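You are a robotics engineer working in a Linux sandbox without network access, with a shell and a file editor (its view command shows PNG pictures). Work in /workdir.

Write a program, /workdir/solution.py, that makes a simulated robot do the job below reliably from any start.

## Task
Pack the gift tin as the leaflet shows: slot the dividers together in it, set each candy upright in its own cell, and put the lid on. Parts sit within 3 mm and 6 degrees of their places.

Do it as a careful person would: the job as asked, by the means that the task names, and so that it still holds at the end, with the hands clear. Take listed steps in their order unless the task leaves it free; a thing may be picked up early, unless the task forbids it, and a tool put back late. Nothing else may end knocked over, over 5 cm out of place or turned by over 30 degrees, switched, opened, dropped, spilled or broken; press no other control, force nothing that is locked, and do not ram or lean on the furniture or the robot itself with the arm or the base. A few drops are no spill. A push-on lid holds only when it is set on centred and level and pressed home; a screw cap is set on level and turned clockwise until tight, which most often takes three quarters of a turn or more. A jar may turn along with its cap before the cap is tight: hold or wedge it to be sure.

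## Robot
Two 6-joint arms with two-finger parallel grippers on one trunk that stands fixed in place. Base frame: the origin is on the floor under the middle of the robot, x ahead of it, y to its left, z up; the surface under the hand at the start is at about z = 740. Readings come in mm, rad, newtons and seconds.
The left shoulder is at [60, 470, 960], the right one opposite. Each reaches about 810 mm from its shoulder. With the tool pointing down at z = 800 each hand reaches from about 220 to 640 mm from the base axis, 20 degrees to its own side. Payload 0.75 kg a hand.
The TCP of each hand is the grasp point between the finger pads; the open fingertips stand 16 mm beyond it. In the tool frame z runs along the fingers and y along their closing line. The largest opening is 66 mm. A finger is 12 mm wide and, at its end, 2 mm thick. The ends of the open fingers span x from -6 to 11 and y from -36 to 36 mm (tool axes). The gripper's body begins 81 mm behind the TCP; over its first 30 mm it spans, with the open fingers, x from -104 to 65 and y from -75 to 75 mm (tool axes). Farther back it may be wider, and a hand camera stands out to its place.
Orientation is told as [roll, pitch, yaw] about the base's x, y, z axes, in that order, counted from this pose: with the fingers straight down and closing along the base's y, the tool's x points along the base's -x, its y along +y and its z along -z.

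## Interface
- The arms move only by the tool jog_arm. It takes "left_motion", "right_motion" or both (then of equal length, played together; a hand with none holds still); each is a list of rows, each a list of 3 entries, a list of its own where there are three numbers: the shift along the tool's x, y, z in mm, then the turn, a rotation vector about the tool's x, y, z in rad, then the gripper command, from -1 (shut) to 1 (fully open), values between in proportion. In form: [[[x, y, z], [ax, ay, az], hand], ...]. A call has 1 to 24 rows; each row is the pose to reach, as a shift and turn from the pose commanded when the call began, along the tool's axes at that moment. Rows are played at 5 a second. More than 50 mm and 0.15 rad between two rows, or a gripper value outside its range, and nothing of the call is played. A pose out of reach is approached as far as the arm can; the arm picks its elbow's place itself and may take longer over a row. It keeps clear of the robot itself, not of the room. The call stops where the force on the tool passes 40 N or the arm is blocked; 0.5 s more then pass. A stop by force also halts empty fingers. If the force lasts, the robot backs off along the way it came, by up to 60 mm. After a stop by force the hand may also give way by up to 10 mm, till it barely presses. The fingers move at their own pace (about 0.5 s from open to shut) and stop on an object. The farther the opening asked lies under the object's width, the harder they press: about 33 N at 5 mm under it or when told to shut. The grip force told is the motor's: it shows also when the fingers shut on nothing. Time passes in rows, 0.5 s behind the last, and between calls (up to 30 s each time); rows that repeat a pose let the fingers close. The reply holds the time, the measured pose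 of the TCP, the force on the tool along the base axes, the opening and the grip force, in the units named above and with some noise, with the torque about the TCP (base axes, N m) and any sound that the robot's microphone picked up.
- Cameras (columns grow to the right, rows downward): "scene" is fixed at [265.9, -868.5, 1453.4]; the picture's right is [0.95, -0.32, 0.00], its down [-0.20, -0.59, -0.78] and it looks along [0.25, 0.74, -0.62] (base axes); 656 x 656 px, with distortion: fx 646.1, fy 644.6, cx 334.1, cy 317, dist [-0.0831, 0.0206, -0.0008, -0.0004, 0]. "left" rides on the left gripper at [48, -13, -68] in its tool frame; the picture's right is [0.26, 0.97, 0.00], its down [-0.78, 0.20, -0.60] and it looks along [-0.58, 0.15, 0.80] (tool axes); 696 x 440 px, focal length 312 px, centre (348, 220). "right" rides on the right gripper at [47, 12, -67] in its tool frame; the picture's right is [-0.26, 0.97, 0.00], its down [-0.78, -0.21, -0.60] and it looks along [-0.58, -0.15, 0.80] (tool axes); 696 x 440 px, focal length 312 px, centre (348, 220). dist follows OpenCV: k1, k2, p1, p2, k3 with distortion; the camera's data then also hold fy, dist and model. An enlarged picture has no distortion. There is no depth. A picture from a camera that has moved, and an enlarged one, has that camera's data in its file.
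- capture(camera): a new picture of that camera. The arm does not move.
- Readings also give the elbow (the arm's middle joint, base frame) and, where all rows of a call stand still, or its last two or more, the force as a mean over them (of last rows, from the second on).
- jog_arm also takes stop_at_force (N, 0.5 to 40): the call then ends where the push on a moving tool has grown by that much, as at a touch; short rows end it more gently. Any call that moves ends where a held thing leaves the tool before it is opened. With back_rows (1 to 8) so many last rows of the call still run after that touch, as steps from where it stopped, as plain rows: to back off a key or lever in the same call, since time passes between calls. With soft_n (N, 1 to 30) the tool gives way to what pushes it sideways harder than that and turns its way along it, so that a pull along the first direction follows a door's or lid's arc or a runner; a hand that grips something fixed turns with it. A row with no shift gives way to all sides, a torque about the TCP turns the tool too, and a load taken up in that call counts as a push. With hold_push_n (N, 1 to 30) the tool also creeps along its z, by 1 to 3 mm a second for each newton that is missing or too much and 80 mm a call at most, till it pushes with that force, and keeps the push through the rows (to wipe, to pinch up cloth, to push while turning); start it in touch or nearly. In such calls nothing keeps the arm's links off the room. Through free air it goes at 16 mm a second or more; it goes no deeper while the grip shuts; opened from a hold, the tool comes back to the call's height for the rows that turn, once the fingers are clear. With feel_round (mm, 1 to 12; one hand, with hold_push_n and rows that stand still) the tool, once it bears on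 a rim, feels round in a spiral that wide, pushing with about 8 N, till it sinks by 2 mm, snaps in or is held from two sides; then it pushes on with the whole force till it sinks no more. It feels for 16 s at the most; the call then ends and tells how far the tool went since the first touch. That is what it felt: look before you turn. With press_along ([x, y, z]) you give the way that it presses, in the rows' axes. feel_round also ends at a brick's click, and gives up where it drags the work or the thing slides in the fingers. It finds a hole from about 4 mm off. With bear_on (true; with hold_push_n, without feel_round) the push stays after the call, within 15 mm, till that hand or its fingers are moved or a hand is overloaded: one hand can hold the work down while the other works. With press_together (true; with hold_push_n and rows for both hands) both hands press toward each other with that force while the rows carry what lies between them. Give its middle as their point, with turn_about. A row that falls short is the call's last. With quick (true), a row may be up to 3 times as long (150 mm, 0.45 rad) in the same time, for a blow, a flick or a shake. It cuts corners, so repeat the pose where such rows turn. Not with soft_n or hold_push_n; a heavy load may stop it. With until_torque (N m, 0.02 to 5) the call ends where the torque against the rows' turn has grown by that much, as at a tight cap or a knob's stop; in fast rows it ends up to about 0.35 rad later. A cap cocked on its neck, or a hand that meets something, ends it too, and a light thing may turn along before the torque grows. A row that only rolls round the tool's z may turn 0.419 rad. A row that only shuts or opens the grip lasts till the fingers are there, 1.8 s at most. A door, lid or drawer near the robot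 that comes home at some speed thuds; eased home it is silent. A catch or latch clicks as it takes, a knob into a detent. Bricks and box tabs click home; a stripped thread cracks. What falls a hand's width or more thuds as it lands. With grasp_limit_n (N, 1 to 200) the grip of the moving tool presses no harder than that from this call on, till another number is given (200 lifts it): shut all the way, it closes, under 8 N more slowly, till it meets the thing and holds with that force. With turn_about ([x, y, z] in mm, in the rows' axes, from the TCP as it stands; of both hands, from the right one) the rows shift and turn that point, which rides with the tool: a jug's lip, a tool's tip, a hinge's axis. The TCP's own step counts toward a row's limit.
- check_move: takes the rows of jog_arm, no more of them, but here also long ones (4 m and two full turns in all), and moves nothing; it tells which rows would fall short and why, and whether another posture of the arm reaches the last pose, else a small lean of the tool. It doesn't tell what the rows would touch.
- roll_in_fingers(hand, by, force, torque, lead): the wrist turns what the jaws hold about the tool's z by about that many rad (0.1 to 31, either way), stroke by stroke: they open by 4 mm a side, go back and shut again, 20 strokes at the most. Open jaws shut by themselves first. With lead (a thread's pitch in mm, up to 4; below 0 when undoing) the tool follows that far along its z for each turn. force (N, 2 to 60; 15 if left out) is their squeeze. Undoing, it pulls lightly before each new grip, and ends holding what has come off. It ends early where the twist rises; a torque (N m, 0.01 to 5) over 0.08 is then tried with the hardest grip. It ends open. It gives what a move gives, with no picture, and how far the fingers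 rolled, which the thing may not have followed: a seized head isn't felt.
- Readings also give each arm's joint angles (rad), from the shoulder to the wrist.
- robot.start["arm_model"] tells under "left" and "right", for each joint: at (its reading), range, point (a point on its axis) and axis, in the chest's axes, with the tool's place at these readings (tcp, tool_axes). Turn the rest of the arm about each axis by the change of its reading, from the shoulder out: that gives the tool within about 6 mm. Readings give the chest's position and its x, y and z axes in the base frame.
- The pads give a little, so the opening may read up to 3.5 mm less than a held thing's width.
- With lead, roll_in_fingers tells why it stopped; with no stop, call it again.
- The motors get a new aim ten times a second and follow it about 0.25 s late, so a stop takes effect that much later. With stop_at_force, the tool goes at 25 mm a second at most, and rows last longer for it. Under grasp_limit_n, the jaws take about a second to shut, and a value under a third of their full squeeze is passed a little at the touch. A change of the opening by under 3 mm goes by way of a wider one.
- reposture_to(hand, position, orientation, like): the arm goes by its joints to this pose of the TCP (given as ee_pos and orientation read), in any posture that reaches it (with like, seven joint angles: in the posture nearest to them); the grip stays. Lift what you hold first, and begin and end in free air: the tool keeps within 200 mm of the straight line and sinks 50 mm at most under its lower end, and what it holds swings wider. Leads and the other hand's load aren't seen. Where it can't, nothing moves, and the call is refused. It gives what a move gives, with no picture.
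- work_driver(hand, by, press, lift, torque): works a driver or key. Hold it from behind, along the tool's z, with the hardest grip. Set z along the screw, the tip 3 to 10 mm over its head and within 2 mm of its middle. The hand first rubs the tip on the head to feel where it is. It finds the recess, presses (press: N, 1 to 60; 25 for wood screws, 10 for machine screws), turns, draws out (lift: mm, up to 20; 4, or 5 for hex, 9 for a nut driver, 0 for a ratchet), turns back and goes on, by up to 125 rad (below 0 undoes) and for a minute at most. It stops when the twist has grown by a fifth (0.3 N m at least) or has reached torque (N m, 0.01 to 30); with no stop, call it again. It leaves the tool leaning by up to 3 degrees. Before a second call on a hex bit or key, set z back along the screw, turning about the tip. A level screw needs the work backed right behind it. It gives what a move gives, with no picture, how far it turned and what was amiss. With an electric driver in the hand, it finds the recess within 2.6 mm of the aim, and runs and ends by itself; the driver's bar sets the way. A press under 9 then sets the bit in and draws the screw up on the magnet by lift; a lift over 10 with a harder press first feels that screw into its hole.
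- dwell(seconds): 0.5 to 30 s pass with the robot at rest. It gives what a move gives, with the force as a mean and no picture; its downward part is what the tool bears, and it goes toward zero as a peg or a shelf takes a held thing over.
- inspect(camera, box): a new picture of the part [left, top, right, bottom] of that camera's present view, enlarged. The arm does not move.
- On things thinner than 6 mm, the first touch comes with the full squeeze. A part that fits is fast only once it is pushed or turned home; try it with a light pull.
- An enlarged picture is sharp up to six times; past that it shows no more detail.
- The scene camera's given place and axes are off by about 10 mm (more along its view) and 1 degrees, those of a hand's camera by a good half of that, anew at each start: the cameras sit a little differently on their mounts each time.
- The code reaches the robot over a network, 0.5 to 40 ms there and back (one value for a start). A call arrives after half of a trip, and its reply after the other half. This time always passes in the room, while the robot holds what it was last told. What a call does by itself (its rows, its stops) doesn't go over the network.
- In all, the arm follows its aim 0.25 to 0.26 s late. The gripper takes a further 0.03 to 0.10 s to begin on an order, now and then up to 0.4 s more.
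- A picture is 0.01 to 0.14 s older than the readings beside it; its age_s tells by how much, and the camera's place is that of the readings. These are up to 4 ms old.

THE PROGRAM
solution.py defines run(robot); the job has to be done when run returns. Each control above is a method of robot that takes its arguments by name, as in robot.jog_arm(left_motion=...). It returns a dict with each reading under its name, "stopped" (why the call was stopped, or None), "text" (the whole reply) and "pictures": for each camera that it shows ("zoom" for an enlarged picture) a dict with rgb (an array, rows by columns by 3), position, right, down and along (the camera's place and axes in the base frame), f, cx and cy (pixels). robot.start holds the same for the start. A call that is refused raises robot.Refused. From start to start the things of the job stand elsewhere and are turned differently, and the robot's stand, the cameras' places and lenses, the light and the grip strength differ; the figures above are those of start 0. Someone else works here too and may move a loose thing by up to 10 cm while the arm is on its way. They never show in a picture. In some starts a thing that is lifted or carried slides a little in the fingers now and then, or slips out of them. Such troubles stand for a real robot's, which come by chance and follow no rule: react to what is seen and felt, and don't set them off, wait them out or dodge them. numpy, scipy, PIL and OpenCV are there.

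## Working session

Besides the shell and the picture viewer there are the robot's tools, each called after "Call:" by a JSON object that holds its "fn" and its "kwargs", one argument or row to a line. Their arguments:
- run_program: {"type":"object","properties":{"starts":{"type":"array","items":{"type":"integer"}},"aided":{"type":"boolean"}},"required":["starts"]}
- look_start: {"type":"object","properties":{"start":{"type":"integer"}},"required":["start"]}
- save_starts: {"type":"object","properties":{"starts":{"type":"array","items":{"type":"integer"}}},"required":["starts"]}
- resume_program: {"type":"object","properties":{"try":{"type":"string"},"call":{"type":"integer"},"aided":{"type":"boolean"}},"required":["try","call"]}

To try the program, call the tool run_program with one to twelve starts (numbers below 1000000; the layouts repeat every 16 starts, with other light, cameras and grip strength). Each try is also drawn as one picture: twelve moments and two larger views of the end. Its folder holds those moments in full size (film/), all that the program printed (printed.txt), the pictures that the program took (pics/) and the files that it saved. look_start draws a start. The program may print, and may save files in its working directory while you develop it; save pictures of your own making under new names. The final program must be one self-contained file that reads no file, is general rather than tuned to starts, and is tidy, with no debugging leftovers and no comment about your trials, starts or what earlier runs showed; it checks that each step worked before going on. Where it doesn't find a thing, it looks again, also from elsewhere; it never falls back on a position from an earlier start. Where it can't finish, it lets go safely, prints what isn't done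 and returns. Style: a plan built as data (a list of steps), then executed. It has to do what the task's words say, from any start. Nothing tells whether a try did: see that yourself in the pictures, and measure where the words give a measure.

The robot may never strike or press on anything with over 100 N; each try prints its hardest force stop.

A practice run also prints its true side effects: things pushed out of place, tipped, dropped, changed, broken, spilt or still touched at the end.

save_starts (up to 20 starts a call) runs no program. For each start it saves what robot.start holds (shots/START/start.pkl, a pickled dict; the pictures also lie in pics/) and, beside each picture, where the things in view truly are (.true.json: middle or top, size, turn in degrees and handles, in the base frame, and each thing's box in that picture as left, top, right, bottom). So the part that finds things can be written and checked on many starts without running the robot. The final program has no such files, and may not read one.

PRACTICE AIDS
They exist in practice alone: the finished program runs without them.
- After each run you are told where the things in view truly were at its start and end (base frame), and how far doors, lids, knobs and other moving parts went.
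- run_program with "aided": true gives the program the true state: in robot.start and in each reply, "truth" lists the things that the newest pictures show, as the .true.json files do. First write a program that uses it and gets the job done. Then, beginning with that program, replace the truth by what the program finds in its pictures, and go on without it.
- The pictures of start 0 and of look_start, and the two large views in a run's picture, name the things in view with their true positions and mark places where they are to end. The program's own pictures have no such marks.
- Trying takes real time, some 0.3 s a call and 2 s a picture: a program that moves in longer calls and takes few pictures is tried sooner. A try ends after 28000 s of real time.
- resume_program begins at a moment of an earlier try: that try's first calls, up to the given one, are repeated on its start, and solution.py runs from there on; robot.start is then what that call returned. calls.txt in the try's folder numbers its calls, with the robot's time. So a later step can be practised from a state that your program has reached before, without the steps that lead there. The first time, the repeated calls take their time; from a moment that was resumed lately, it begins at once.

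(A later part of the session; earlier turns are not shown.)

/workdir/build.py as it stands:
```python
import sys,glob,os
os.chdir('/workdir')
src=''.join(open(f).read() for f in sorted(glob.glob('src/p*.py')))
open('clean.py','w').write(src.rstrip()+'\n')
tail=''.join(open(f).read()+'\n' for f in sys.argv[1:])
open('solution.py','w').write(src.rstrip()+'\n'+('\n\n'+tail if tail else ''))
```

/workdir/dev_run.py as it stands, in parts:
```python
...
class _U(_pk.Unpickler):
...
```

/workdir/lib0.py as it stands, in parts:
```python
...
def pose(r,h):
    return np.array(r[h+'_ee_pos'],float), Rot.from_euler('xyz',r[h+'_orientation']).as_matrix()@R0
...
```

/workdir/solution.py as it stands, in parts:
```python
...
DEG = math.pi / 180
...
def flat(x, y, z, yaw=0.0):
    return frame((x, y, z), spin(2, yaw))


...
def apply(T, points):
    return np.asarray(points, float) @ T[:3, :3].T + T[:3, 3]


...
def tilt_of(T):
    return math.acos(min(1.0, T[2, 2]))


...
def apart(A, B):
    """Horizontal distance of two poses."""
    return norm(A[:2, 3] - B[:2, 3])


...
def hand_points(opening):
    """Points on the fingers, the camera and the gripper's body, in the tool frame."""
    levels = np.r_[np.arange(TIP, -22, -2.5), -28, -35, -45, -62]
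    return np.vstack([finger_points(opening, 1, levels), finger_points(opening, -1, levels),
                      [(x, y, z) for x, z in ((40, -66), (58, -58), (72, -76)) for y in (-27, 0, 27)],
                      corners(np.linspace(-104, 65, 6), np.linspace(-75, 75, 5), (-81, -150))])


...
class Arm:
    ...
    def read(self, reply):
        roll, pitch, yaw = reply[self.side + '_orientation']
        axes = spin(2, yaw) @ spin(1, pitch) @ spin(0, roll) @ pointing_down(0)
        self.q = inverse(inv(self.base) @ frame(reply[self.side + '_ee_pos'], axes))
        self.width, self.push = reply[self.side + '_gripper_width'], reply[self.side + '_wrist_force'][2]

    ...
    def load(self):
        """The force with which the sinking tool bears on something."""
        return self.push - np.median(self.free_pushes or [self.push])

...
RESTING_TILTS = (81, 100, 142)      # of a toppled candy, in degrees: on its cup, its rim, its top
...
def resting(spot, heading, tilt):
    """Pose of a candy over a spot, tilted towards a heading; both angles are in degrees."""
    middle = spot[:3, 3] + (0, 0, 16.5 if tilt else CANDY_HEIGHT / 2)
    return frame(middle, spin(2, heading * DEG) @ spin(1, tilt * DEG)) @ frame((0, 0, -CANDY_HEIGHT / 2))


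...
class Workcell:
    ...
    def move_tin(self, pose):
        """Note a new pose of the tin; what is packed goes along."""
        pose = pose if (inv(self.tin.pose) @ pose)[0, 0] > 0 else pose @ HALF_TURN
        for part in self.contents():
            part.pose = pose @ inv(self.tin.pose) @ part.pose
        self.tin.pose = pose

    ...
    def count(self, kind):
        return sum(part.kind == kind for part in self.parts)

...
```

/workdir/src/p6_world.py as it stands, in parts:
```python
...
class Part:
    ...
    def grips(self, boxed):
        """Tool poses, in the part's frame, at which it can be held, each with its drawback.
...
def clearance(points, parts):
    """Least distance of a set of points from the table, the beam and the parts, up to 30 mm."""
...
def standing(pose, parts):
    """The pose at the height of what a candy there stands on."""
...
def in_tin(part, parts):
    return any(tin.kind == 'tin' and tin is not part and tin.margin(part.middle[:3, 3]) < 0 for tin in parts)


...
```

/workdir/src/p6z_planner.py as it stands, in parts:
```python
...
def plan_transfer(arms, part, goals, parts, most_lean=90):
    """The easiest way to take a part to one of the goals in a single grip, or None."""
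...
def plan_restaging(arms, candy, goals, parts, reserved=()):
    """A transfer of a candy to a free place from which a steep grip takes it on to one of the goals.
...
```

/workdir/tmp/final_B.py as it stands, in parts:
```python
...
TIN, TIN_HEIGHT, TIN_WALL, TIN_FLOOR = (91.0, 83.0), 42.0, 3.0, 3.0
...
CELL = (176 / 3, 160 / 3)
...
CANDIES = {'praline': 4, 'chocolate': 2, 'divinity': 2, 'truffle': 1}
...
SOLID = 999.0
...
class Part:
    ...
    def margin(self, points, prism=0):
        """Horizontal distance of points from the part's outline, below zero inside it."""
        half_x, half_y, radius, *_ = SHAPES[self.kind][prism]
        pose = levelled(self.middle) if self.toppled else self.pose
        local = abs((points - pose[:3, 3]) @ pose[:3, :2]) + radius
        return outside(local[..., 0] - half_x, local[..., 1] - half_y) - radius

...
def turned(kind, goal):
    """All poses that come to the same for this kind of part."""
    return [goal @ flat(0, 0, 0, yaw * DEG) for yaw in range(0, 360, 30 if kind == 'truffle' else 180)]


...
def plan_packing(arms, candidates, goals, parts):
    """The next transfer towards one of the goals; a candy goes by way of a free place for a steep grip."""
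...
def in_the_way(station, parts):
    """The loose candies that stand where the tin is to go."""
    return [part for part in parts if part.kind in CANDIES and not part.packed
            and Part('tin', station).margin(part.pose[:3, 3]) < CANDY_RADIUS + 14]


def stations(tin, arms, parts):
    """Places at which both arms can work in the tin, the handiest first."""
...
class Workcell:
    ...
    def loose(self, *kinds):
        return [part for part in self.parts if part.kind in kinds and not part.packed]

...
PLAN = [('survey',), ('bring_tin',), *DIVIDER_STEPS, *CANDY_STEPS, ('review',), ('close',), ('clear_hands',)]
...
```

View /workdir/runs/047_start3011/film.png

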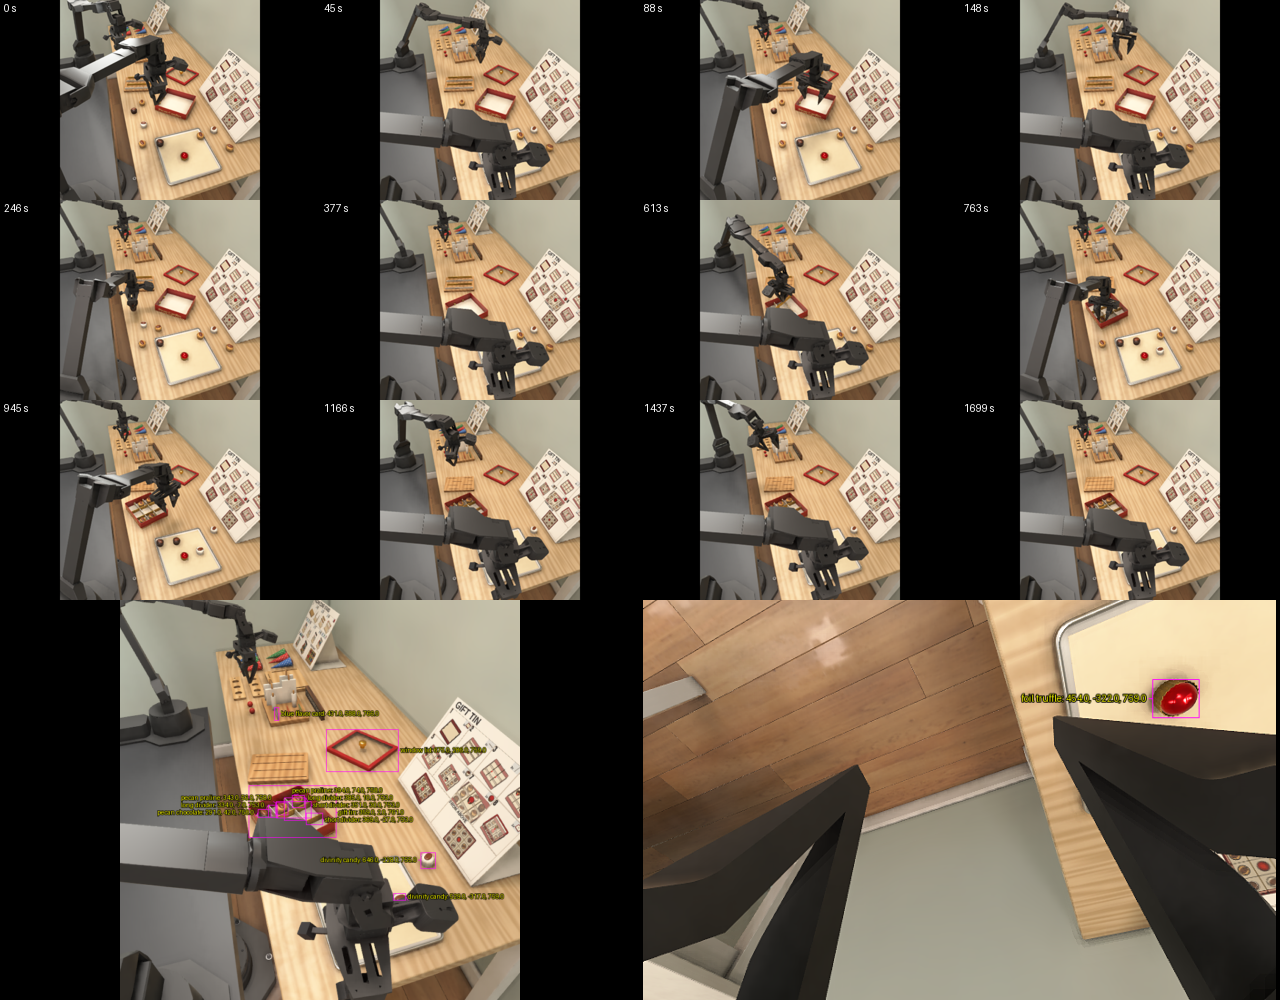

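View /workdir/runs/047_start3010/film.png

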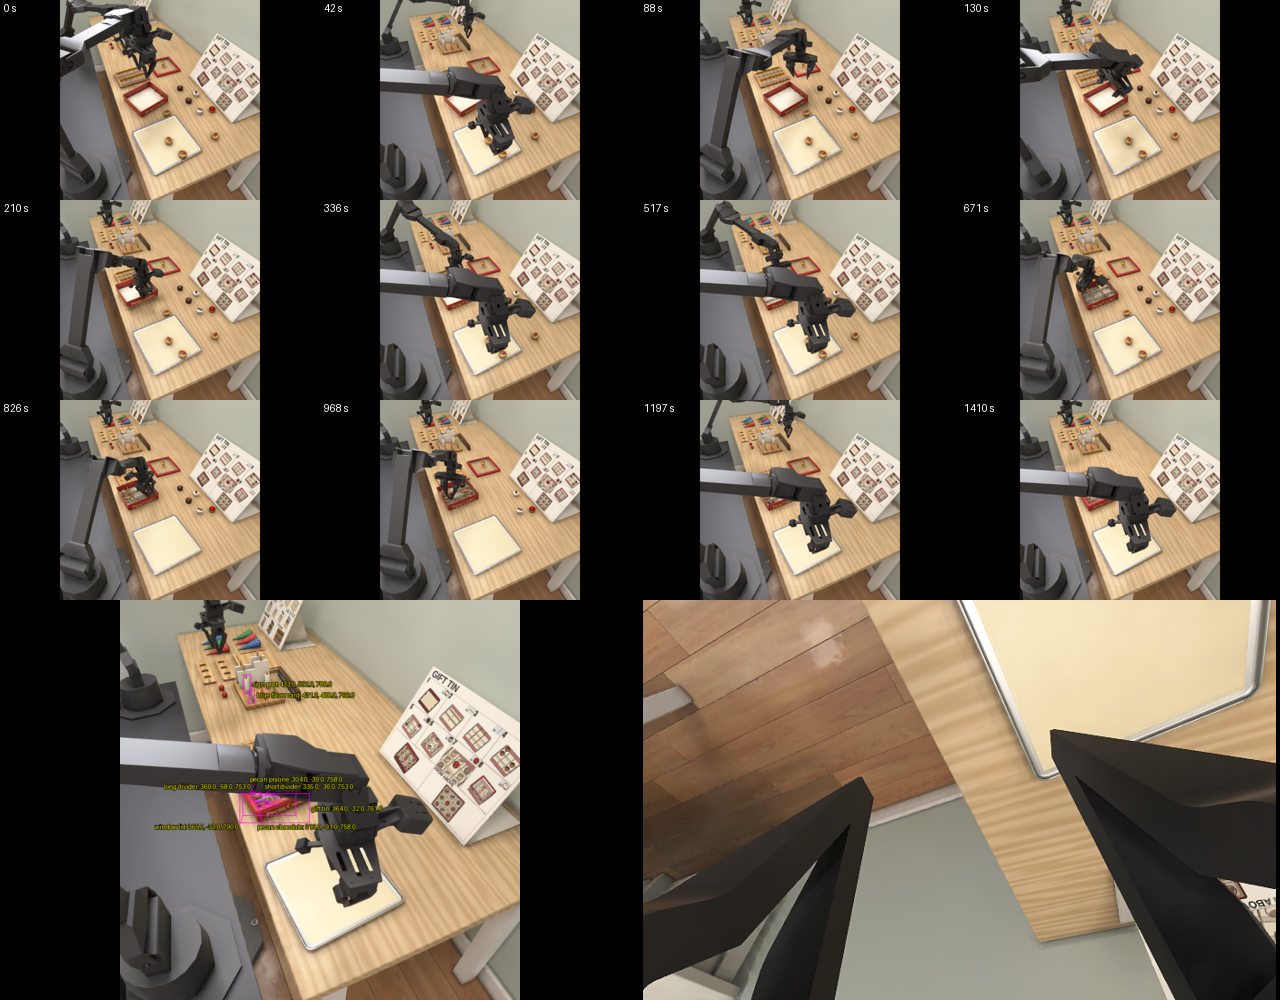

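```bash
cd /workdir && cat src/p6z_planner.py; sed -n 1,38p src/p6_world.py; sed -n 47,226p src/p6_world.py
```

```text
# ---------------------------------------------------------------------------------- planning

STEEP = 16      # degrees; a hand that leans farther forward sees too little to set a candy well


@dataclass
class Transfer:
    score: float
    arm: Arm
    part: Part
    grip: np.ndarray
    goal: np.ndarray
    opening: float              # of the fingers on the way down to the part
    place: np.ndarray = None    # the goal in the tin's frame, for parts that are packed
    origin: Part = None         # the part as it was before it was picked up


def obstacles(part, parts):
    """What a hand at a part must keep clear of; round a cell, thick walls show any overlap in full."""
    if part.kind not in CANDIES or not in_tin(part, parts):
        return parts
    tin = next(tin.pose for tin in parts if tin.kind == 'tin')
    cell = np.round((inv(tin) @ part.middle)[:2, 3] / CELL) * CELL
    return [*parts, Part('thick walls', tin), Part('thick cell', tin @ flat(*cell, TIN_FLOOR))]


def ease(arm, T, opening, others, least_room):
    """How well a hand can work at a pose, by its room, its reach and its luck; -inf where it can't."""
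    slack = min(arm.slack(T), arm.slack(raised(T, 60)))
    room = clearance(apply(T, hand_points(opening)), others) if slack > 0.035 else -math.inf
    if room < least_room:
        return -math.inf
    mishaps = sum(apart(T, snag) < 20 and norm(gap(T, snag)[3:]) < 15 * DEG for snag in arm.snags)
    return (min(room, 4) + min(room, 2) + 12 * min(slack, 0.3) + 4 * min(arm.joints(T)[2], 1.1)
            - 6 * T[2, 2] - 8 * mishaps)


def turned(kind, goal):
    """All poses that come to the same for this kind of part."""
    return [goal @ flat(0, 0, 0, yaw * DEG) for yaw in range(0, 360, 30 if kind == 'truffle' else 180)]


def plan_transfer(arms, part, goals, parts, most_lean=90):
    """The easiest way to take a part to one of the goals in a single grip, or None."""
    others, handling = [other for other in parts if other is not part], HANDLING[part.kind]
    boxed, chosen = in_tin(part, parts), None
    opening, least_room = (handling.release + 2, -7 if part.toppled else -4) if boxed else (handling.approach, 1)
    near_part, near_goal = (obstacles(Part(part.kind, pose), others) for pose in (part.pose, goals[0]))
    grips = [(grip, drawback) for grip, drawback in part.grips(boxed) if -grip[2, 0] <= math.sin(most_lean * DEG)]
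    for arm, (grip, drawback) in itertools.product(arms, grips):
        picking = ease(arm, part.pose @ grip, opening, near_part, least_room) - drawback
        for goal in goals if picking > -math.inf else ():
            score = picking + 1.5 * ease(arm, goal @ grip, handling.release, near_goal, -0.2)
            if score > (chosen.score if chosen else -math.inf):
                chosen = Transfer(score, arm, part, grip, goal, opening)
    return chosen


def strain(arm, pose, easy):
    """By how much a place lies beyond an arm's easy reach."""
    return max(0, apart(arm.base, pose) - easy)


def free_spots(candy, parts, picker, placer):
    """Free places for a candy among the other things, the handiest for the two arms first."""
    others = [other for other in parts if other is not candy]
    loose = np.float32([part.pose[:2, 3] for part in parts if part.kind != 'leaflet'])
    covered, spots = cv2.convexHull(loose), []
    for x, y in itertools.product(range(290, 620, 20), range(-420, 300, 20)):
        spot = standing(flat(x, y, TABLE), others)
        room = min(abs(part.margin(spot[:3, 3])) if part.kind == 'tray' else part.margin(spot[:3, 3])
                   for part in others)
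        if room > 40 and cv2.pointPolygonTest(covered, (x, y), True) > -10:
            cost = strain(picker, spot, 560) + strain(placer, spot, 500) + 0.1 * apart(spot, candy.pose)
            spots.append((cost - min(room, 60), spot))
    return [spot for _, spot in sorted(spots, key=lambda entry: entry[0])]


def plan_restaging(arms, candy, goals, parts, reserved=()):
    """A transfer of a candy to a free place from which a steep grip takes it on to one of the goals.

    A toppled candy is turned as nearly upright on the way as one grip allows.
    """
    routes = [free_spots(candy, [*parts, *reserved], picker, placer) for picker in arms[::-1] for placer in arms[::-1]]
    others = [other for other in parts if other is not candy]
    tilt, step = tilt_of(candy.pose) / DEG, 30 if candy.toppled else 60
    tilts = [0] if not candy.toppled else [tilt] if in_tin(candy, parts) else [0, 20, RESTING_TILTS[0], tilt]
    for tilt, rank, spots in itertools.product(tilts, (0, 3, 6, 9, 14, 20, 30), routes):
        if rank < len(spots):
            poses = [resting(spots[rank], heading, tilt) for heading in range(0, 360, step)]
            first = plan_transfer(arms, candy, poses, parts)
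            if first and (not goals or plan_transfer(arms, Part(candy.kind, first.goal), goals, others, STEEP)):
                return first
    return None


def plan_packing(arms, candidates, goals, parts):
    """The next transfer towards one of the goals; a candy goes by way of a free place for a steep grip."""
    def direct(most_lean=90):
        options = (plan_transfer(arms, part, goals, parts, most_lean) for part in candidates)
        return max(filter(None, options), key=lambda option: option.score, default=None)

    if candidates[0].kind not in CANDIES or candidates[0].packed:
        return direct()
    detours = (plan_restaging(arms, candy, goals, parts) for candy in candidates)
    return direct(STEEP) or next(filter(None, detours), None) or direct()


def in_the_way(station, parts):
    """The loose candies that stand where the tin is to go."""
    return [part for part in parts if part.kind in CANDIES and not part.packed
            and Part('tin', station).margin(part.pose[:3, 3]) < CANDY_RADIUS + 14]


def stations(tin, arms, parts):
    """Places at which both arms can work in the tin, the handiest first."""
    fixed, hull = [p for p in parts if p is not tin and p.kind not in CANDIES], tin.hull()
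    rated = [(sum(strain(arm, tin.pose, 560) for arm in arms) - 25, tin.pose)]
    for x, y, turn in itertools.product(range(340, 481, 10), range(-90, 91, 10), range(-30, 31, 10)):
        pose = flat(x, y, TABLE, yaw_of(tin.pose) + turn * DEG)
        points = apply(pose, hull)
        if points[:, 0].min() > WORK_AREA[0][0] + 20 and min(p.margin(points).min() for p in fixed) > 14:
            cost = sum(strain(arm, pose, 560) for arm in arms) + 8 * len(in_the_way(pose, parts))
            rated.append((cost + 0.03 * apart(pose, tin.pose) + 0.15 * abs(turn), pose))
    return [pose for _, pose in sorted(rated, key=lambda entry: entry[0])]


# --------------------------------------------------------------------- clearances and grips

# The upright prisms that make up each thing: half length, half width, corner radius, top, wall.
SOLID = 999.0
SHAPES = {
    'tin': [(*TIN, 0, TIN_HEIGHT, TIN_WALL), (*TIN, 0, TIN_FLOOR, SOLID)],
    'thick walls': [(TIN[0] + 30, TIN[1] + 30, 0, TIN_HEIGHT, TIN_WALL + 30)],
    'thick cell': [(CELL[0] / 2 + 30, CELL[1] / 2 + 30, 0, DIVIDER_HEIGHT, 31)],
    'lid': [(*LID, 0, LID_HEIGHT, SOLID), (*[KNOB_RADIUS] * 3, KNOB_TOP, SOLID)],
    'rack': [(*RACK, 0, RACK_HEIGHT, SOLID)],
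    'tray': [(TRAY, TRAY, 0, TRAY_HEIGHT, 6), (TRAY, TRAY, 0, TRAY_FLOOR, SOLID)],
    'leaflet': [(50, 260, 0, 310, SOLID)],
    **{kind: [(length / 2, 1, 0, DIVIDER_HEIGHT, SOLID)] for kind, length in DIVIDER_LENGTH.items()},
    **{kind: [(*[CANDY_RADIUS] * 3, CUP_HEIGHT, SOLID), (14, 14, 14, CANDY_HEIGHT, SOLID)]
       for kind in CANDIES},
}


@dataclass(frozen=True)
class Handling:
    """How a kind of part is held."""
    sites: tuple        # points to pinch, each with the heading of the hand in degrees
    depth: float        # how far the fingertips reach past that point
    leans: tuple
    width: float        # of the part between the pads
    approach: float     # opening on the way down to it
    release: float      # opening to let it go
    squeeze: float      # N
    hover: float        # how far over the grip the fingers are clear of it


def all_round(height):
    return tuple(((0, 0, height), heading) for heading in range(0, 360, 10))


WALL_SITES = tuple(((x * (TIN[0] - 1.5), y * (TIN[1] - 1.5), TIN_HEIGHT - 10), 90 * abs(x) + turn)
                   for x, y in ((1, 0), (-1, 0), (0, 1), (0, -1)) for turn in (0, 180))
EDGE_SITES = tuple(((0, 0, DIVIDER_HEIGHT - 4), heading) for heading in (0, 180))

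def bars(inner, outer, height):
    """The corners of the four sides of a rectangular frame."""
    return [np.vstack([edge(offset[axis], z, outer[1 - axis], 0)[:2] for z in (0, height) for offset in (inner, outer)])
            for axis, _, edge in walls()]


@dataclass(eq=False)
class Part:
    kind: str
    pose: np.ndarray
    place: np.ndarray = None    # where it belongs in the tin's frame, once it is there
    tries: int = 0              # at setting it there

    @property
    def packed(self):
        return self.place is not None

    @property
    def toppled(self):
        return self.kind in CANDIES and tilt_of(self.pose) > 45 * DEG

    @property
    def middle(self):
        return self.pose @ frame((0, 0, CANDY_HEIGHT / 2 * (self.kind in CANDIES)))

    def hull(self):
        """Points on the edges of the part, in its own frame."""
        rings = []
        for half_x, half_y, radius, top, _ in SHAPES[self.kind]:
            outline = radius * unit(ring(1, 1)[::15]) if radius else ring(half_x, half_y)[::5]
            outline = np.vstack([outline, -outline])
            rings += [np.column_stack([outline, np.full(len(outline), z)]) for z in (0, top)]
        return np.vstack(rings)

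    def surroundings(self, radii=1.7):
        """Points round a candy, for an enlarged picture to take in."""
        return self.middle[:3, 3] + self.hull() * (radii, radii, 1) - (0, 0, CANDY_HEIGHT / 2)

    def opaque(self):
        """The convex pieces of the part that hide what lies behind them."""
        if self.kind == 'tin':
            return bars(np.subtract(TIN, TIN_WALL), TIN, TIN_HEIGHT)
        if self.kind == 'lid':
            knob = corners(*[(-KNOB_RADIUS, KNOB_RADIUS)] * 2, (LID_HEIGHT, KNOB_TOP))
            return bars(LID_WINDOW, LID, LID_HEIGHT) + [knob]
        return [self.hull()]

    def margin(self, points, prism=0):
        """Horizontal distance of points from the part's outline, below zero inside it."""
        half_x, half_y, radius, *_ = SHAPES[self.kind][prism]
        pose = levelled(self.middle) if self.toppled else self.pose
        local = abs((points - pose[:3, 3]) @ pose[:3, :2]) + radius
        return outside(local[..., 0] - half_x, local[..., 1] - half_y) - radius

    def distance(self, points):
        if self.toppled:
            return norm(points - self.middle[:3, 3], axis=-1) - CANDY_RADIUS - 2
        heights, distances = (points - self.pose[:3, 3]) @ self.pose[:3, 2], []
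        for prism, (*_, top, wall) in enumerate(SHAPES[self.kind]):
            side = self.margin(points, prism)
            distances.append(outside(np.maximum(side, -side - wall), heights - top))
        return np.min(distances, 0)

    def grips(self, boxed):
        """Tool poses, in the part's frame, at which it can be held, each with its drawback.

        A toppled candy is held across its axis, to be turned; boxed in a cell, any way that fits.
        """
        handling = HANDLING[self.kind]
        if not self.toppled:
            poor_view = 0.2 if self.kind in CANDIES else 0      # for each degree of forward lean
            return [(frame(site, pointing_down(heading * DEG, lean * DEG)) @ frame((0, 0, handling.depth - TIP)),
                     poor_view * max(lean, 0)) for site, heading in handling.sites for lean in handling.leans]
        middle = inv(self.pose) @ flat(*self.middle[:3, 3], math.atan2(self.pose[1, 2], self.pose[0, 2]))
        ways = (itertools.product(range(0, 360, 10), (-20, 0, 20), (0, 2, -2), [4]) if boxed
                else itertools.product((0, 180), range(-45, 56, 5), [0], [6]))
        return [(middle @ frame(rotation=pointing_down(heading * DEG, lean * DEG)) @ frame((0, aside, depth - TIP)),
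                 abs(aside)) for heading, lean, aside, depth in ways]


def holds(arm, part, firmly=False):
    """Whether the shut fingers stand as far apart as this part keeps them."""
    leeway = 8 if part.toppled else 1.8 if firmly and part.kind in CANDIES else 5
    return arm.width > 0.2 and abs(arm.width - HANDLING[part.kind].width) < leeway


def centred(grip, kind):
    """The grip as it is once the pads have drawn the part into their middle."""
    part = inv(grip)
    if kind in DIVIDER_LENGTH:
        normal = part[:3, 1] * np.sign(part[1, 1])
        part[:3, :3] = rotv(np.cross(normal, (0, 1, 0))) @ part[:3, :3]
    if kind != 'tin':
        part[1, 3] -= apply(part, HANDLING[kind].sites[0][0])[1]
    return inv(part)


def upright(T, grip):
    """The tool pose, turned about the wrist till the held part is level."""
    axes = (levelled(T @ inv(grip)) @ grip)[:3, :3]
    return frame(T[:3, 3] + HAND * (axes[:, 2] - T[:3, 2]), axes)


def clearance(points, parts):
    """Least distance of a set of points from the table, the beam and the parts, up to 30 mm."""
    points = points[points[:, 2] < TABLE + 300]
    low, high = points.min(0, initial=1e4), points.max(0, initial=-1e4)
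    least = min(30, low[2] - TABLE, outside(*(points[:, ::2] - BEAM).T).min(initial=30))
    for part in parts:
        size = math.hypot(*SHAPES[part.kind][0][:2]) + 30
        if (low[:2] - size < part.pose[:2, 3]).all() and (part.pose[:2, 3] < high[:2] + size).all():
            least = min(least, part.distance(points).min())
    return least


def standing(pose, parts):
    """The pose at the height of what a candy there stands on."""
    for part in parts:
        floor = {'tray': TRAY_FLOOR, 'tin': TIN_FLOOR, 'rack': RACK_HEIGHT, 'lid': LID_HEIGHT}.get(part.kind)
        if floor and part.margin(pose[:3, 3]) < 0:
            return levelled(pose, TABLE + floor)
    return levelled(pose, TABLE)


def fallen(pose, parts):
    """The pose in which a lid comes to rest here: as low as the things under its skirt and top allow."""
    underside = np.vstack([np.pad(ring(*LID)[::3], ((0, 0), (0, 1))),
                           corners(*(np.linspace(-side, side, 9) for side in LID_WINDOW), [TIN_HEIGHT - LID_SEAT])])
    ground = np.max([SHAPES[part.kind][0][3] * (part.margin(apply(pose, underside)) < 0)
                     for part in parts if part.kind in ('tin', 'rack', 'tray')], 0)
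    plane = linprog((0, 0, 1), -underside * (1, 1, 0) - (0, 0, 1), underside[:, 2] - ground, bounds=(None, None)).x
    return levelled(pose, TABLE + plane[2]) @ nudge((0, 0, 0, plane[1], -plane[0], 0))


def fit_fallen_lid(view, guess, parts):
    """A lid that came down somewhere near the guess, perhaps on or against other things."""
    places, steps = np.arange(-60, 61, 20), np.arange(-9, 10, 2)
    poses = [fallen(guess @ flat(x, y, 0, yaw * DEG), parts)
             for x, y, yaw in corners(places, places, range(-18, 19, 3))]
    return best(fit([view], pose, lid_outline, spread_of(6, 8, 5, 3), (14, 10, 6, 4, 2, 1))
                for pose in likeliest([view], poses, corners(steps, steps, [0]), lid_outline, 20))


def in_tin(part, parts):
    return any(tin.kind == 'tin' and tin is not part and tin.margin(part.middle[:3, 3]) < 0 for tin in parts)


def vacant(spot, parts):
    """Whether the known parts leave room for a candy at a spot."""
    return clearance(raised(spot, 25)[None, :3, 3], parts) > 12


def find_candies(views, others):
    """The upright candies besides the other parts, each measured in the nearest view that shows it well."""
    views = [view.without(p for p in others if p.packed or p.kind in ('tin', 'lid', 'leaflet')) for view in views]
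    spots = [(norm(view.pose[:3, 3] - (x, y, TABLE)), flat(x, y, TABLE), view)
             for view in views for x, y in red_spots(view, CANDY_AREA)]
    found = []
    for distance, spot, view in sorted(spots, key=lambda entry: entry[0]):
        if distance < 480 and all(apart(spot, part.pose) > 31 for part in found):
            kind, seen = identify(view, standing(spot, others), 6)
            if seen.matched > 28 and vacant(seen.pose, others):
                found.append(Part(kind, levelled(seen.pose)))
    return found


def find_rack(views, rack, dividers):
    """Correct the poses of the rack and of the dividers that are left in it."""
    slots = [(part.kind, inv(rack.pose) @ part.pose) for part in dividers]
    pattern = [layer for kind, slot in slots for layer in divider_pattern(kind, slot[1, 3])]
    area, turn = (WORK_AREA, 180) if len(slots) == len(RACK_SLOTS) else (around(rack.pose, 110), 30)
    poses = [rack.pose, search(views, pattern, area, yaw_of(rack.pose) + np.arange(-turn, turn, 3) * DEG, 3)[0]]
    options = [(pose, [fit_divider(views, pose @ slot, kind, 6, 2) for kind, slot in slots]) for pose in poses]
    rack.pose, fits = max(options, key=lambda option: sum(seen.matched for seen in option[1]))
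    for part, (_, slot), seen in zip(dividers, slots, fits):
        LOG('   rack', part.kind, seen.matched, seen.share)
        part.pose = levelled(seen.pose, slot[2, 3] + TABLE) if seen.share > 0.4 else rack.pose @ slot
```

```bash
cd /workdir && ls runs/047_start3010/pics | grep png | sort -n | tail -22 | tr '\n' ' '; python - <<'E'
from PIL import Image
import glob
d='runs/047_start3011/pics/'
z=sorted(glob.glob('runs/047_start3010/pics/*zoom.png'),key=lambda f:int(f.split('/')[-1].split('_')[0]))
fs=[d+f+'.png' for f in ['1144_zoom','1147_zoom','1149_zoom','1152_zoom']]+[z[-3],z[-1]]
W=Image.new('RGB',(696*2,440*3))
for i,f in enumerate(fs):
    im=Image.open(f).convert('RGB'); im.thumbnail((696,440)); W.paste(im,(696*(i%2),440*(i//2))); print(f)
W.save('tmp/v.png')
E
timeout 200 python tmp/ts.py 047_start3010 364 -32 8 0 2>&1 | tail -3; grep -n "def resting" -A14 src/p4_parts.py; grep -n "def fit_toppled" -A22 src/p4_parts.py
```

```text
964_zoom.png 966_zoom.png 967_right.png 989_zoom.png 990_zoom.png 992_zoom.png 993_zoom.png 994_zoom.png 995_zoom.png 996_zoom.png 997_zoom.png 998_zoom.png 999_zoom.png 1000_zoom.png 1001_zoom.png 1007_zoom.png 1010_zoom.png 1022_left.png 1025_left.png 1026_left.png 1045_left.png 1057_zoom.png runs/047_start3011/pics/1144_zoom.png
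runs/047_start3011/pics/1147_zoom.png
runs/047_start3011/pics/1149_zoom.png
runs/047_start3011/pics/1152_zoom.png
runs/047_start3010/pics/1007_zoom.png
runs/047_start3010/pics/1057_zoom.png
964 231  0.4, 1.1 |     -     |     -     |     -     |  0.2, 1.2 |     -     |  0.9, 0.2 |  0.2, 0.3 |     -    
989 438  0.4, 1.0 | -1.2, 1.5 | -1.0, 0.0 | -1.4, 1.3 |     -     | -0.5, 1.9 |  0.7, 0.1 |  0.1, 0.3 |  0.4, 1.6
992 437  0.5, 1.0 | -1.2, 1.5 | -1.0,-0.0 | -1.4, 1.2 |  0.0, 1.3 | -0.2, 2.0 |  0.8, 0.1 |  0.1, 0.3 |  0.4, 1.5
233:def resting(spot, heading, tilt):
234-    """Pose of a candy over a spot, tilted towards a heading; both angles are in degrees."""
235-    middle = spot[:3, 3] + (0, 0, 16.5 if tilt else CANDY_HEIGHT / 2)
236-    return frame(middle, spin(2, heading * DEG) @ spin(1, tilt * DEG)) @ frame((0, 0, -CANDY_HEIGHT / 2))
237-
238-
239-def grain(view, scale, blur):
240-    """The direction of the edges at each pixel, as a double angle; scale is in pixels to the mm."""
241-    smooth = cv2.GaussianBlur(np.log(np.float32(view.rgb) + 25), (0, 0), blur * scale)
242-    down, right = np.gradient(smooth * scale, axis=(0, 1))
243-    tensor = np.stack([down ** 2 - right ** 2, -2 * down * right, down ** 2 + right ** 2], 2).sum(3)
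244-    tensor = cv2.GaussianBlur(tensor, (0, 0), 0.6 * scale)
245-    return np.float32(tensor[..., :2] / (tensor[..., 2:] + 0.00025) * view.clear[..., None])
246-
247-
265:def fit_toppled(view, guesses, reach):
266-    """The likeliest pose of a toppled candy within reach mm of one of the guesses; None if none shows."""
267-    scale, steps = view.f / view.depth(guesses[0][:3, 3]), np.arange(-reach, reach + 0.1, 1.5)
268-    fields, shifts = (grain(view, scale, 0.2), grain(view, scale, 0.9)), corners(steps, steps, [0])
269-    top, found = 0.6, None
270-    for guess in guesses:
271-        scores, full = 0, 0
272-        for directions, lines in zip(fields, cup_lines((inv(guess) @ view.pose)[:3, 3])):
273-            points, ahead = apply(guess, lines[:, :3]), apply(guess, lines[:, :3] + lines[:, 3:6])
274-            x, y = unit(view.pixels(ahead) - view.pixels(points)).T
275-            seen = cv2.remap(directions, np.float32(view.pixels(points + shifts[:, None])), None, cv2.INTER_LINEAR)
276-            scores += (seen * np.column_stack([x * x - y * y, 2 * x * y]) * lines[:, 6:]).sum((1, 2))
277-            full += np.maximum(lines[:, 6], 0).sum()
278-        if scores.max() / full > top:
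279-            top, found = scores.max() / full, frame(shifts[scores.argmax()]) @ guess
280-    LOG('   toppled', top, found is not None and found[:3, 2])
281-    return found
282-
283-
```

View /workdir/tmp/v.png

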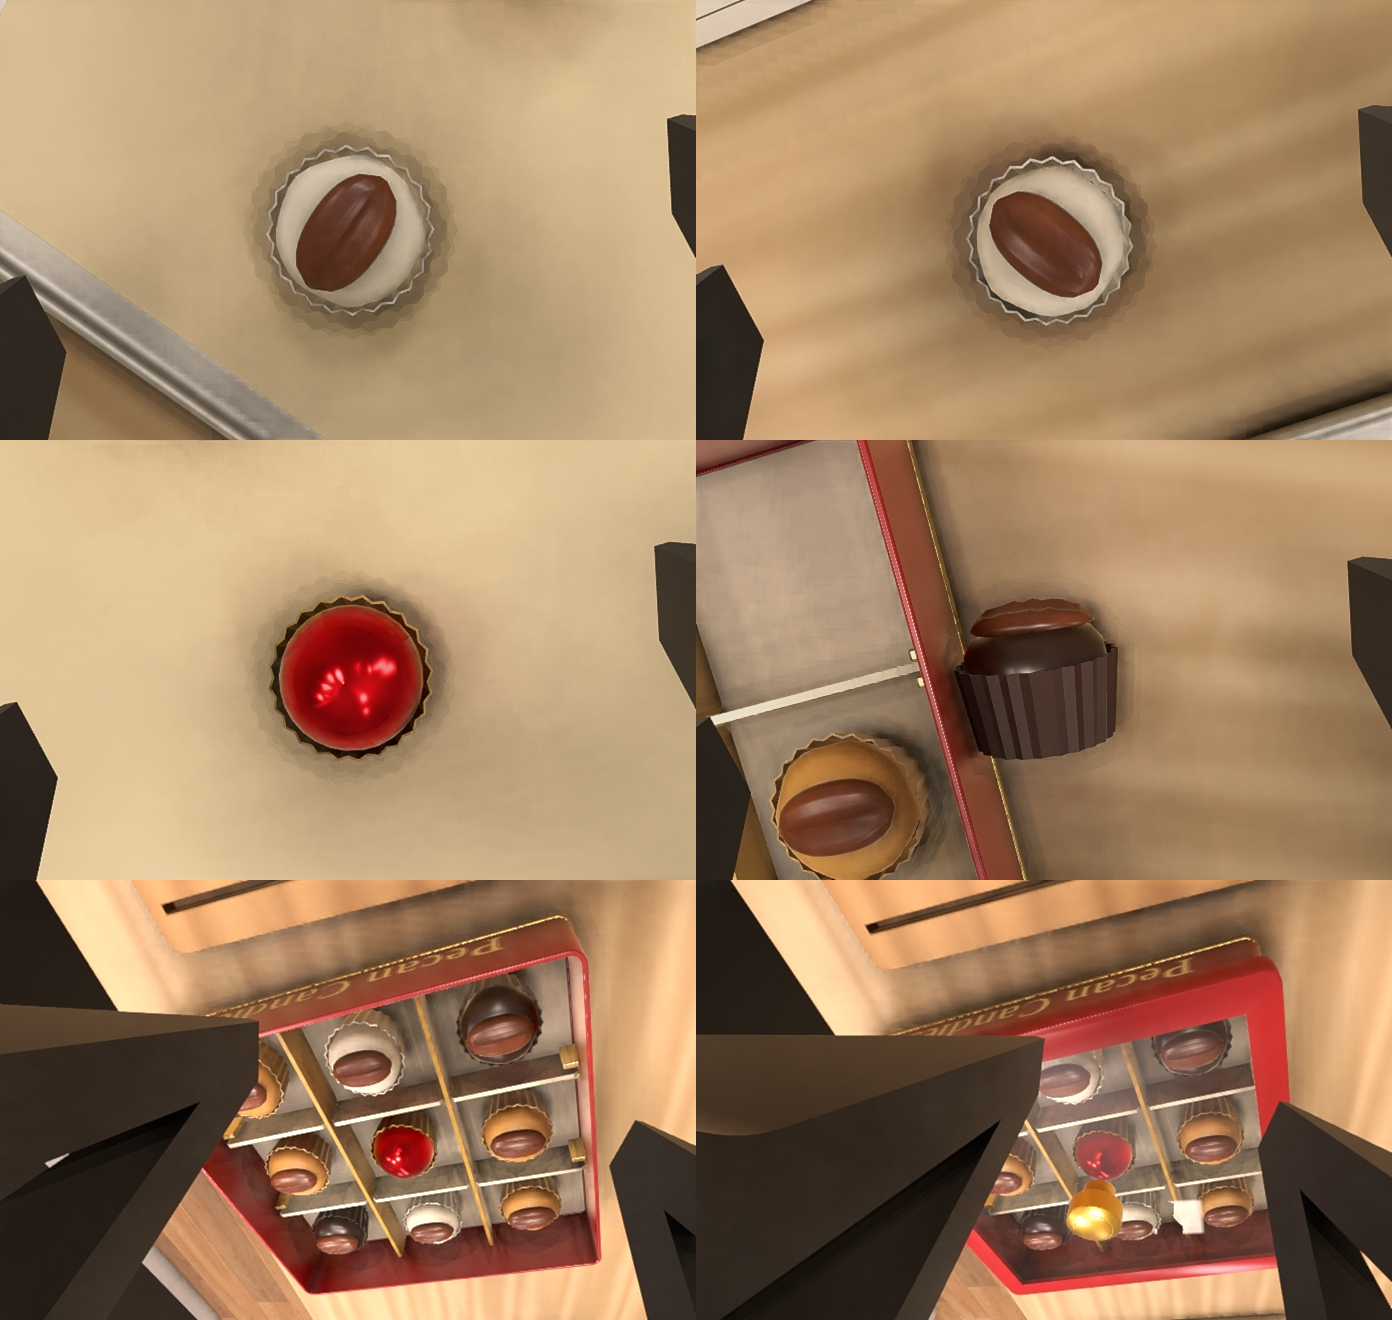

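```bash
cd /workdir && cp -r src src_bak_B && python - <<'E'
def sub(f,a,b):
    s=open(f).read(); assert s.count(a)==1,(f,a); open(f,'w').write(s.replace(a,b))
P='src/p6z_planner.py'
sub(P,'def plan_transfer(arms, part, goals, parts, most_lean=90):','def plan_transfer(arms, part, goals, parts, most_lean=90, any_way=False):')
sub(P,'part.grips(boxed) if -grip','part.grips(any_way) if -grip')
sub(P,'''    A toppled candy is turned as nearly upright on the way as one grip allows.
''','''    A toppled candy is turned as nearly upright on the way as one grip allows; one that is hemmed
    in is only carried clear, held any way that fits.
''')
sub(P,'''    tilt, step = tilt_of(candy.pose) / DEG, 30 if candy.toppled else 60
    tilts = [0] if not candy.toppled else [tilt] if in_tin(candy, parts) else [0, 20, RESTING_TILTS[0], tilt]
    for tilt, rank, spots in itertools.product(tilts, (0, 3, 6, 9, 14, 20, 30), routes):
''','''    ways, step = [(0, False)], 60
    if candy.toppled:
        present = tilt_of(candy.pose) / DEG
        tilts = () if in_tin(candy, parts) else (0, 20, RESTING_TILTS[0], present)
        ways, step = [(tilt, False) for tilt in tilts] + [(present, True)], 30
    for (tilt, any_way), rank, spots in itertools.product(ways, (0, 3, 6, 9, 14, 20, 30), routes):
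''')
sub(P,'first = plan_transfer(arms, candy, poses, parts)','first = plan_transfer(arms, candy, poses, parts, any_way=any_way)')
W='src/p6_world.py'
sub(W,'def grips(self, boxed):','def grips(self, any_way):')
sub(W,'A toppled candy is held across its axis, to be turned; boxed in a cell, any way that fits.','A toppled candy is held across its axis, so that it can be turned, unless any way will do.')
sub(W,'(0, 2, -2), [4]) if boxed','(0, 2, -2), [4]) if any_way')
E
grep -n "plan_transfer(\|\.grips(" src/*.py
python build.py dev_run.py && cp solution.py tmp/dev_C.py && python final.py && cp solution.py tmp/final_C.py && cat > tmp/hem.py <<'E'
import sys,time,glob,importlib.util,numpy as np
np.set_printoptions(precision=1,suppress=True,linewidth=190)
sp=importlib.util.spec_from_file_location('C','/workdir/tmp/dev_C.py'); S=importlib.util.module_from_spec(sp); sys.modules['C']=S; sp.loader.exec_module(S)
class R: n=0
S.REC=R()
P,i,S.REC.start,_=S._U(S._io.BytesIO(S._zl.decompress(S._b64.b64decode(open(glob.glob('/workdir/runs/039_start101/state_12_*')[0]).read())))).load()
P.move_tin(S.flat(359,2,740,108*S.DEG)); T=S.flat(359,2,740,108*S.DEG); base=list(P.parts)
for (x,y,h) in((-107.4,-19.8,90),(-107.4,-19.8,270),(-107.4,-19.8,75),(-108,30,0),(20,-100,0),(108,0,90),(-150,0,90),(0,0,30)):
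    spot=S.standing(T@S.flat(x,y,0),base); c=S.Part('chocolate',S.resting(spot,108+h,81)); parts=[p for p in base if p.kind not in S.CANDIES or S.apart(p.pose,spot)>45]+[c]
    t0=time.time(); t=S.plan_restaging(P.arms,c,[],parts)
    if t is None: print(x,y,h,'NONE',round(time.time()-t0)); continue
    G=c.pose@t.grip
    print(x,y,h,t.arm.side,'closing.axis %.2f'%abs(t.grip[2,1]),'lean %.0f'%np.degrees(np.arccos(-G[2,2])),'open',t.opening,'room %.1f'%S.clearance(S.apply(G,S.hand_points(t.opening)),[p for p in parts if p is not c]),'to',t.goal[:2,3],'tilt %.0f'%(S.tilt_of(t.goal)/S.DEG),round(time.time()-t0),'s',flush=True)
E
timeout 240 python tmp/hem.py
```

```text
src/p6z_planner.py:43:def plan_transfer(arms, part, goals, parts, most_lean=90, any_way=False):
src/p6z_planner.py:49:    grips = [(grip, drawback) for grip, drawback in part.grips(any_way) if -grip[2, 0] <= math.sin(most_lean * DEG)]
src/p6z_planner.py:95:            first = plan_transfer(arms, candy, poses, parts, any_way=any_way)
src/p6z_planner.py:96:            if first and (not goals or plan_transfer(arms, Part(candy.kind, first.goal), goals, others, STEEP)):
src/p6z_planner.py:104:        options = (plan_transfer(arms, part, goals, parts, most_lean) for part in candidates)
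src/p8_job.py:233:        self.carry_out(plan_transfer(self.arms, self.tin, [station], self.parts))
undefined set()
unused set()
unused local set_down {'_attempt'}
lines 2112 long []
-107.4 -19.8 90 right closing.axis 0.99 lean 0 open 48 room 3.5 to [ 475.4 -200. ] tilt 81 3 s
-107.4 -19.8 270 right closing.axis 0.99 lean 0 open 48 room 3.5 to [ 475.4 -200. ] tilt 81 3 s
-107.4 -19.8 75 right closing.axis 0.86 lean 20 open 48 room 2.2 to [ 475.4 -200. ] tilt 81 3 s
-108 30 0 right closing.axis 0.00 lean 0 open 48 room 4.5 to [ 475.4 -200. ] tilt 81 4 s
20 -100 0 left closing.axis 0.99 lean 0 open 48 room 5.0 to [315.4 140. ] tilt 81 3 s
108 0 90 left closing.axis 0.00 lean 25 open 48 room 1.3 to [334.4 142.5] tilt 20 1 s
-150 0 90 right closing.axis 0.00 lean 30 open 48 room 9.1 to [ 490. -180.] tilt 0 0 s
0 0 30 right closing.axis 0.34 lean 0 open 39 room 3.6 to [ 482.7 -212.6] tilt 81 2 s
```

```bash
cd /workdir && python - <<'E'
def sub(f,a,b):
    s=open(f).read(); assert s.count(a)==1,(f,a); open(f,'w').write(s.replace(a,b))
sub('src/p6z_planner.py','''    if part.kind not in CANDIES or not in_tin(part, parts):
        return parts
    tin = next(tin.pose for tin in parts if tin.kind == 'tin')
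''','''    if part.kind not in CANDIES:
        return parts
    tin = next(tin.pose for tin in parts if tin.kind == 'tin')
    if not in_tin(part, parts):     # no finger may reach over the wall and pinch it too
        return [*parts, Part('solid tin', tin)]
''')
sub('src/p6_world.py',"""    'thick walls': [""","""    'solid tin': [(*TIN, 0, TIN_HEIGHT, SOLID)],
    'thick walls': [""")
E
python build.py dev_run.py && cp solution.py tmp/dev_C.py && python final.py && cp solution.py tmp/final_C.py && timeout 200 python tmp/hem.py; diff tmp/final_B.py tmp/final_C.py | grep -c '^[<>]'; cat > tmp/same.py <<'E'
# the ordinary plans must be the same as before
import sys,glob,importlib.util,subprocess,numpy as np
def load(name,src):
    sp=importlib.util.spec_from_loader(name,None); S=importlib.util.module_from_spec(sp); sys.modules[name]=S
    exec(compile(src,name,'exec'),S.__dict__); S.REC=type('R',(),{'n':0})(); return S
dev=open('/workdir/dev_run.py').read()
M=[load(n,''.join(open(f).read() for f in sorted(glob.glob(f'/workdir/{d}/p*.py')))+'\n'+dev) for n,d in(('B','src_bak_B'),('C','src'))]
for f in [glob.glob(f'/workdir/runs/039_start{s}/state_{i:02d}_*')[0] for s,i in((101,6),(103,10),(104,12),(106,14),(107,7),(111,1))]:
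    out=[]
    for S in M:
        P,i,S.REC.start,_=S._U(S._io.BytesIO(S._zl.decompress(S._b64.b64decode(open(f).read())))).load()
        if i==1:
            st=S.stations(P.tin,P.arms,P.parts)[0]; c=(S.in_the_way(st,P.parts) or P.loose('truffle'))[0]; t=S.plan_restaging(P.arms,c,[],P.parts,[S.Part('tin',st)])
        else:
            _,k,a,b=S.PLAN[i]; t=S.plan_packing(P.arms,P.loose(k),S.turned(k,P.tin.pose@S.flat(a*S.CELL[0],b*S.CELL[1],3)),P.parts)
        out.append(np.r_[t.score,t.grip.ravel(),t.goal.ravel()])
    print(f[14:],np.allclose(*out),flush=True)
E
timeout 200 python tmp/same.py; cmp solution.py tmp/final_C.py
```

```text
undefined set()
unused set()
unused local set_down {'_attempt'}
lines 2115 long []
-107.4 -19.8 90 right closing.axis 0.99 lean 0 open 48 room 3.5 to [ 475.4 -200. ] tilt 81 3 s
-107.4 -19.8 270 right closing.axis 0.99 lean 0 open 48 room 3.5 to [ 475.4 -200. ] tilt 81 3 s
-107.4 -19.8 75 right closing.axis 0.86 lean 20 open 48 room 2.2 to [ 475.4 -200. ] tilt 81 4 s
-108 30 0 right closing.axis 0.00 lean 0 open 48 room 4.5 to [ 475.4 -200. ] tilt 81 4 s
20 -100 0 left closing.axis 0.99 lean 0 open 48 room 5.0 to [315.4 140. ] tilt 81 3 s
108 0 90 left closing.axis 0.97 lean 20 open 48 room 5.1 to [315.4 140. ] tilt 81 4 s
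-150 0 90 right closing.axis 0.00 lean 30 open 48 room 9.1 to [ 490. -180.] tilt 0 1 s
0 0 30 right closing.axis 0.34 lean 0 open 39 room 3.6 to [ 482.7 -212.6] tilt 81 3 s
29
039_start101/state_06_473.txt True
039_start103/state_10_676.txt False
039_start104/state_12_742.txt True
039_start106/state_14_748.txt True
039_start107/state_07_625.txt True
039_start111/state_01_110.txt True
```

```bash
cd /workdir && cat > tmp/same2.py <<'E'
exec(open('tmp/same.py').read().split('for f in [')[0])
np.set_printoptions(precision=1,suppress=True,linewidth=190)
f=glob.glob('/workdir/runs/039_start103/state_10_*')[0]
for S in M:
    P,i,S.REC.start,_=S._U(S._io.BytesIO(S._zl.decompress(S._b64.b64decode(open(f).read())))).load()
    _,k,a,b=S.PLAN[i]; t=S.plan_packing(P.arms,P.loose(k),S.turned(k,P.tin.pose@S.flat(a*S.CELL[0],b*S.CELL[1],3)),P.parts)
    G=t.part.pose@t.grip; pts=S.apply(G,S.hand_points(t.opening))
    print([ (p.pose[:2,3],round(float(P.tin.margin(p.pose[:3,3])),1)) for p in P.loose(k)],t.arm.side,round(t.score,2),t.part.pose[:2,3],'->',t.goal[:2,3],G[:3,2],G[:3,1],'room tin',round(S.clearance(pts,[P.tin]),1),'solid',round(M[1].clearance(pts,[M[1].Part('solid tin',P.tin.pose)]),1))
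E
timeout 100 python tmp/same2.py
```

```text
[(array([ 430.3, -140.3]), 101.6), (array([594.6,  -1. ]), 156.5)] left 34.46 [ 430.3 -140.3] -> [330. 180.] [ 0.3 -0.6 -0.8] [0.9 0.5 0. ] room tin 5.7 solid 1.1
[(array([ 430.3, -140.3]), 101.6), (array([594.6,  -1. ]), 156.5)] left 30.9 [ 430.3 -140.3] -> [330. 180.] [ 0.4 -0.5 -0.8] [0.8 0.6 0. ] room tin 1.3 solid 1.3
```

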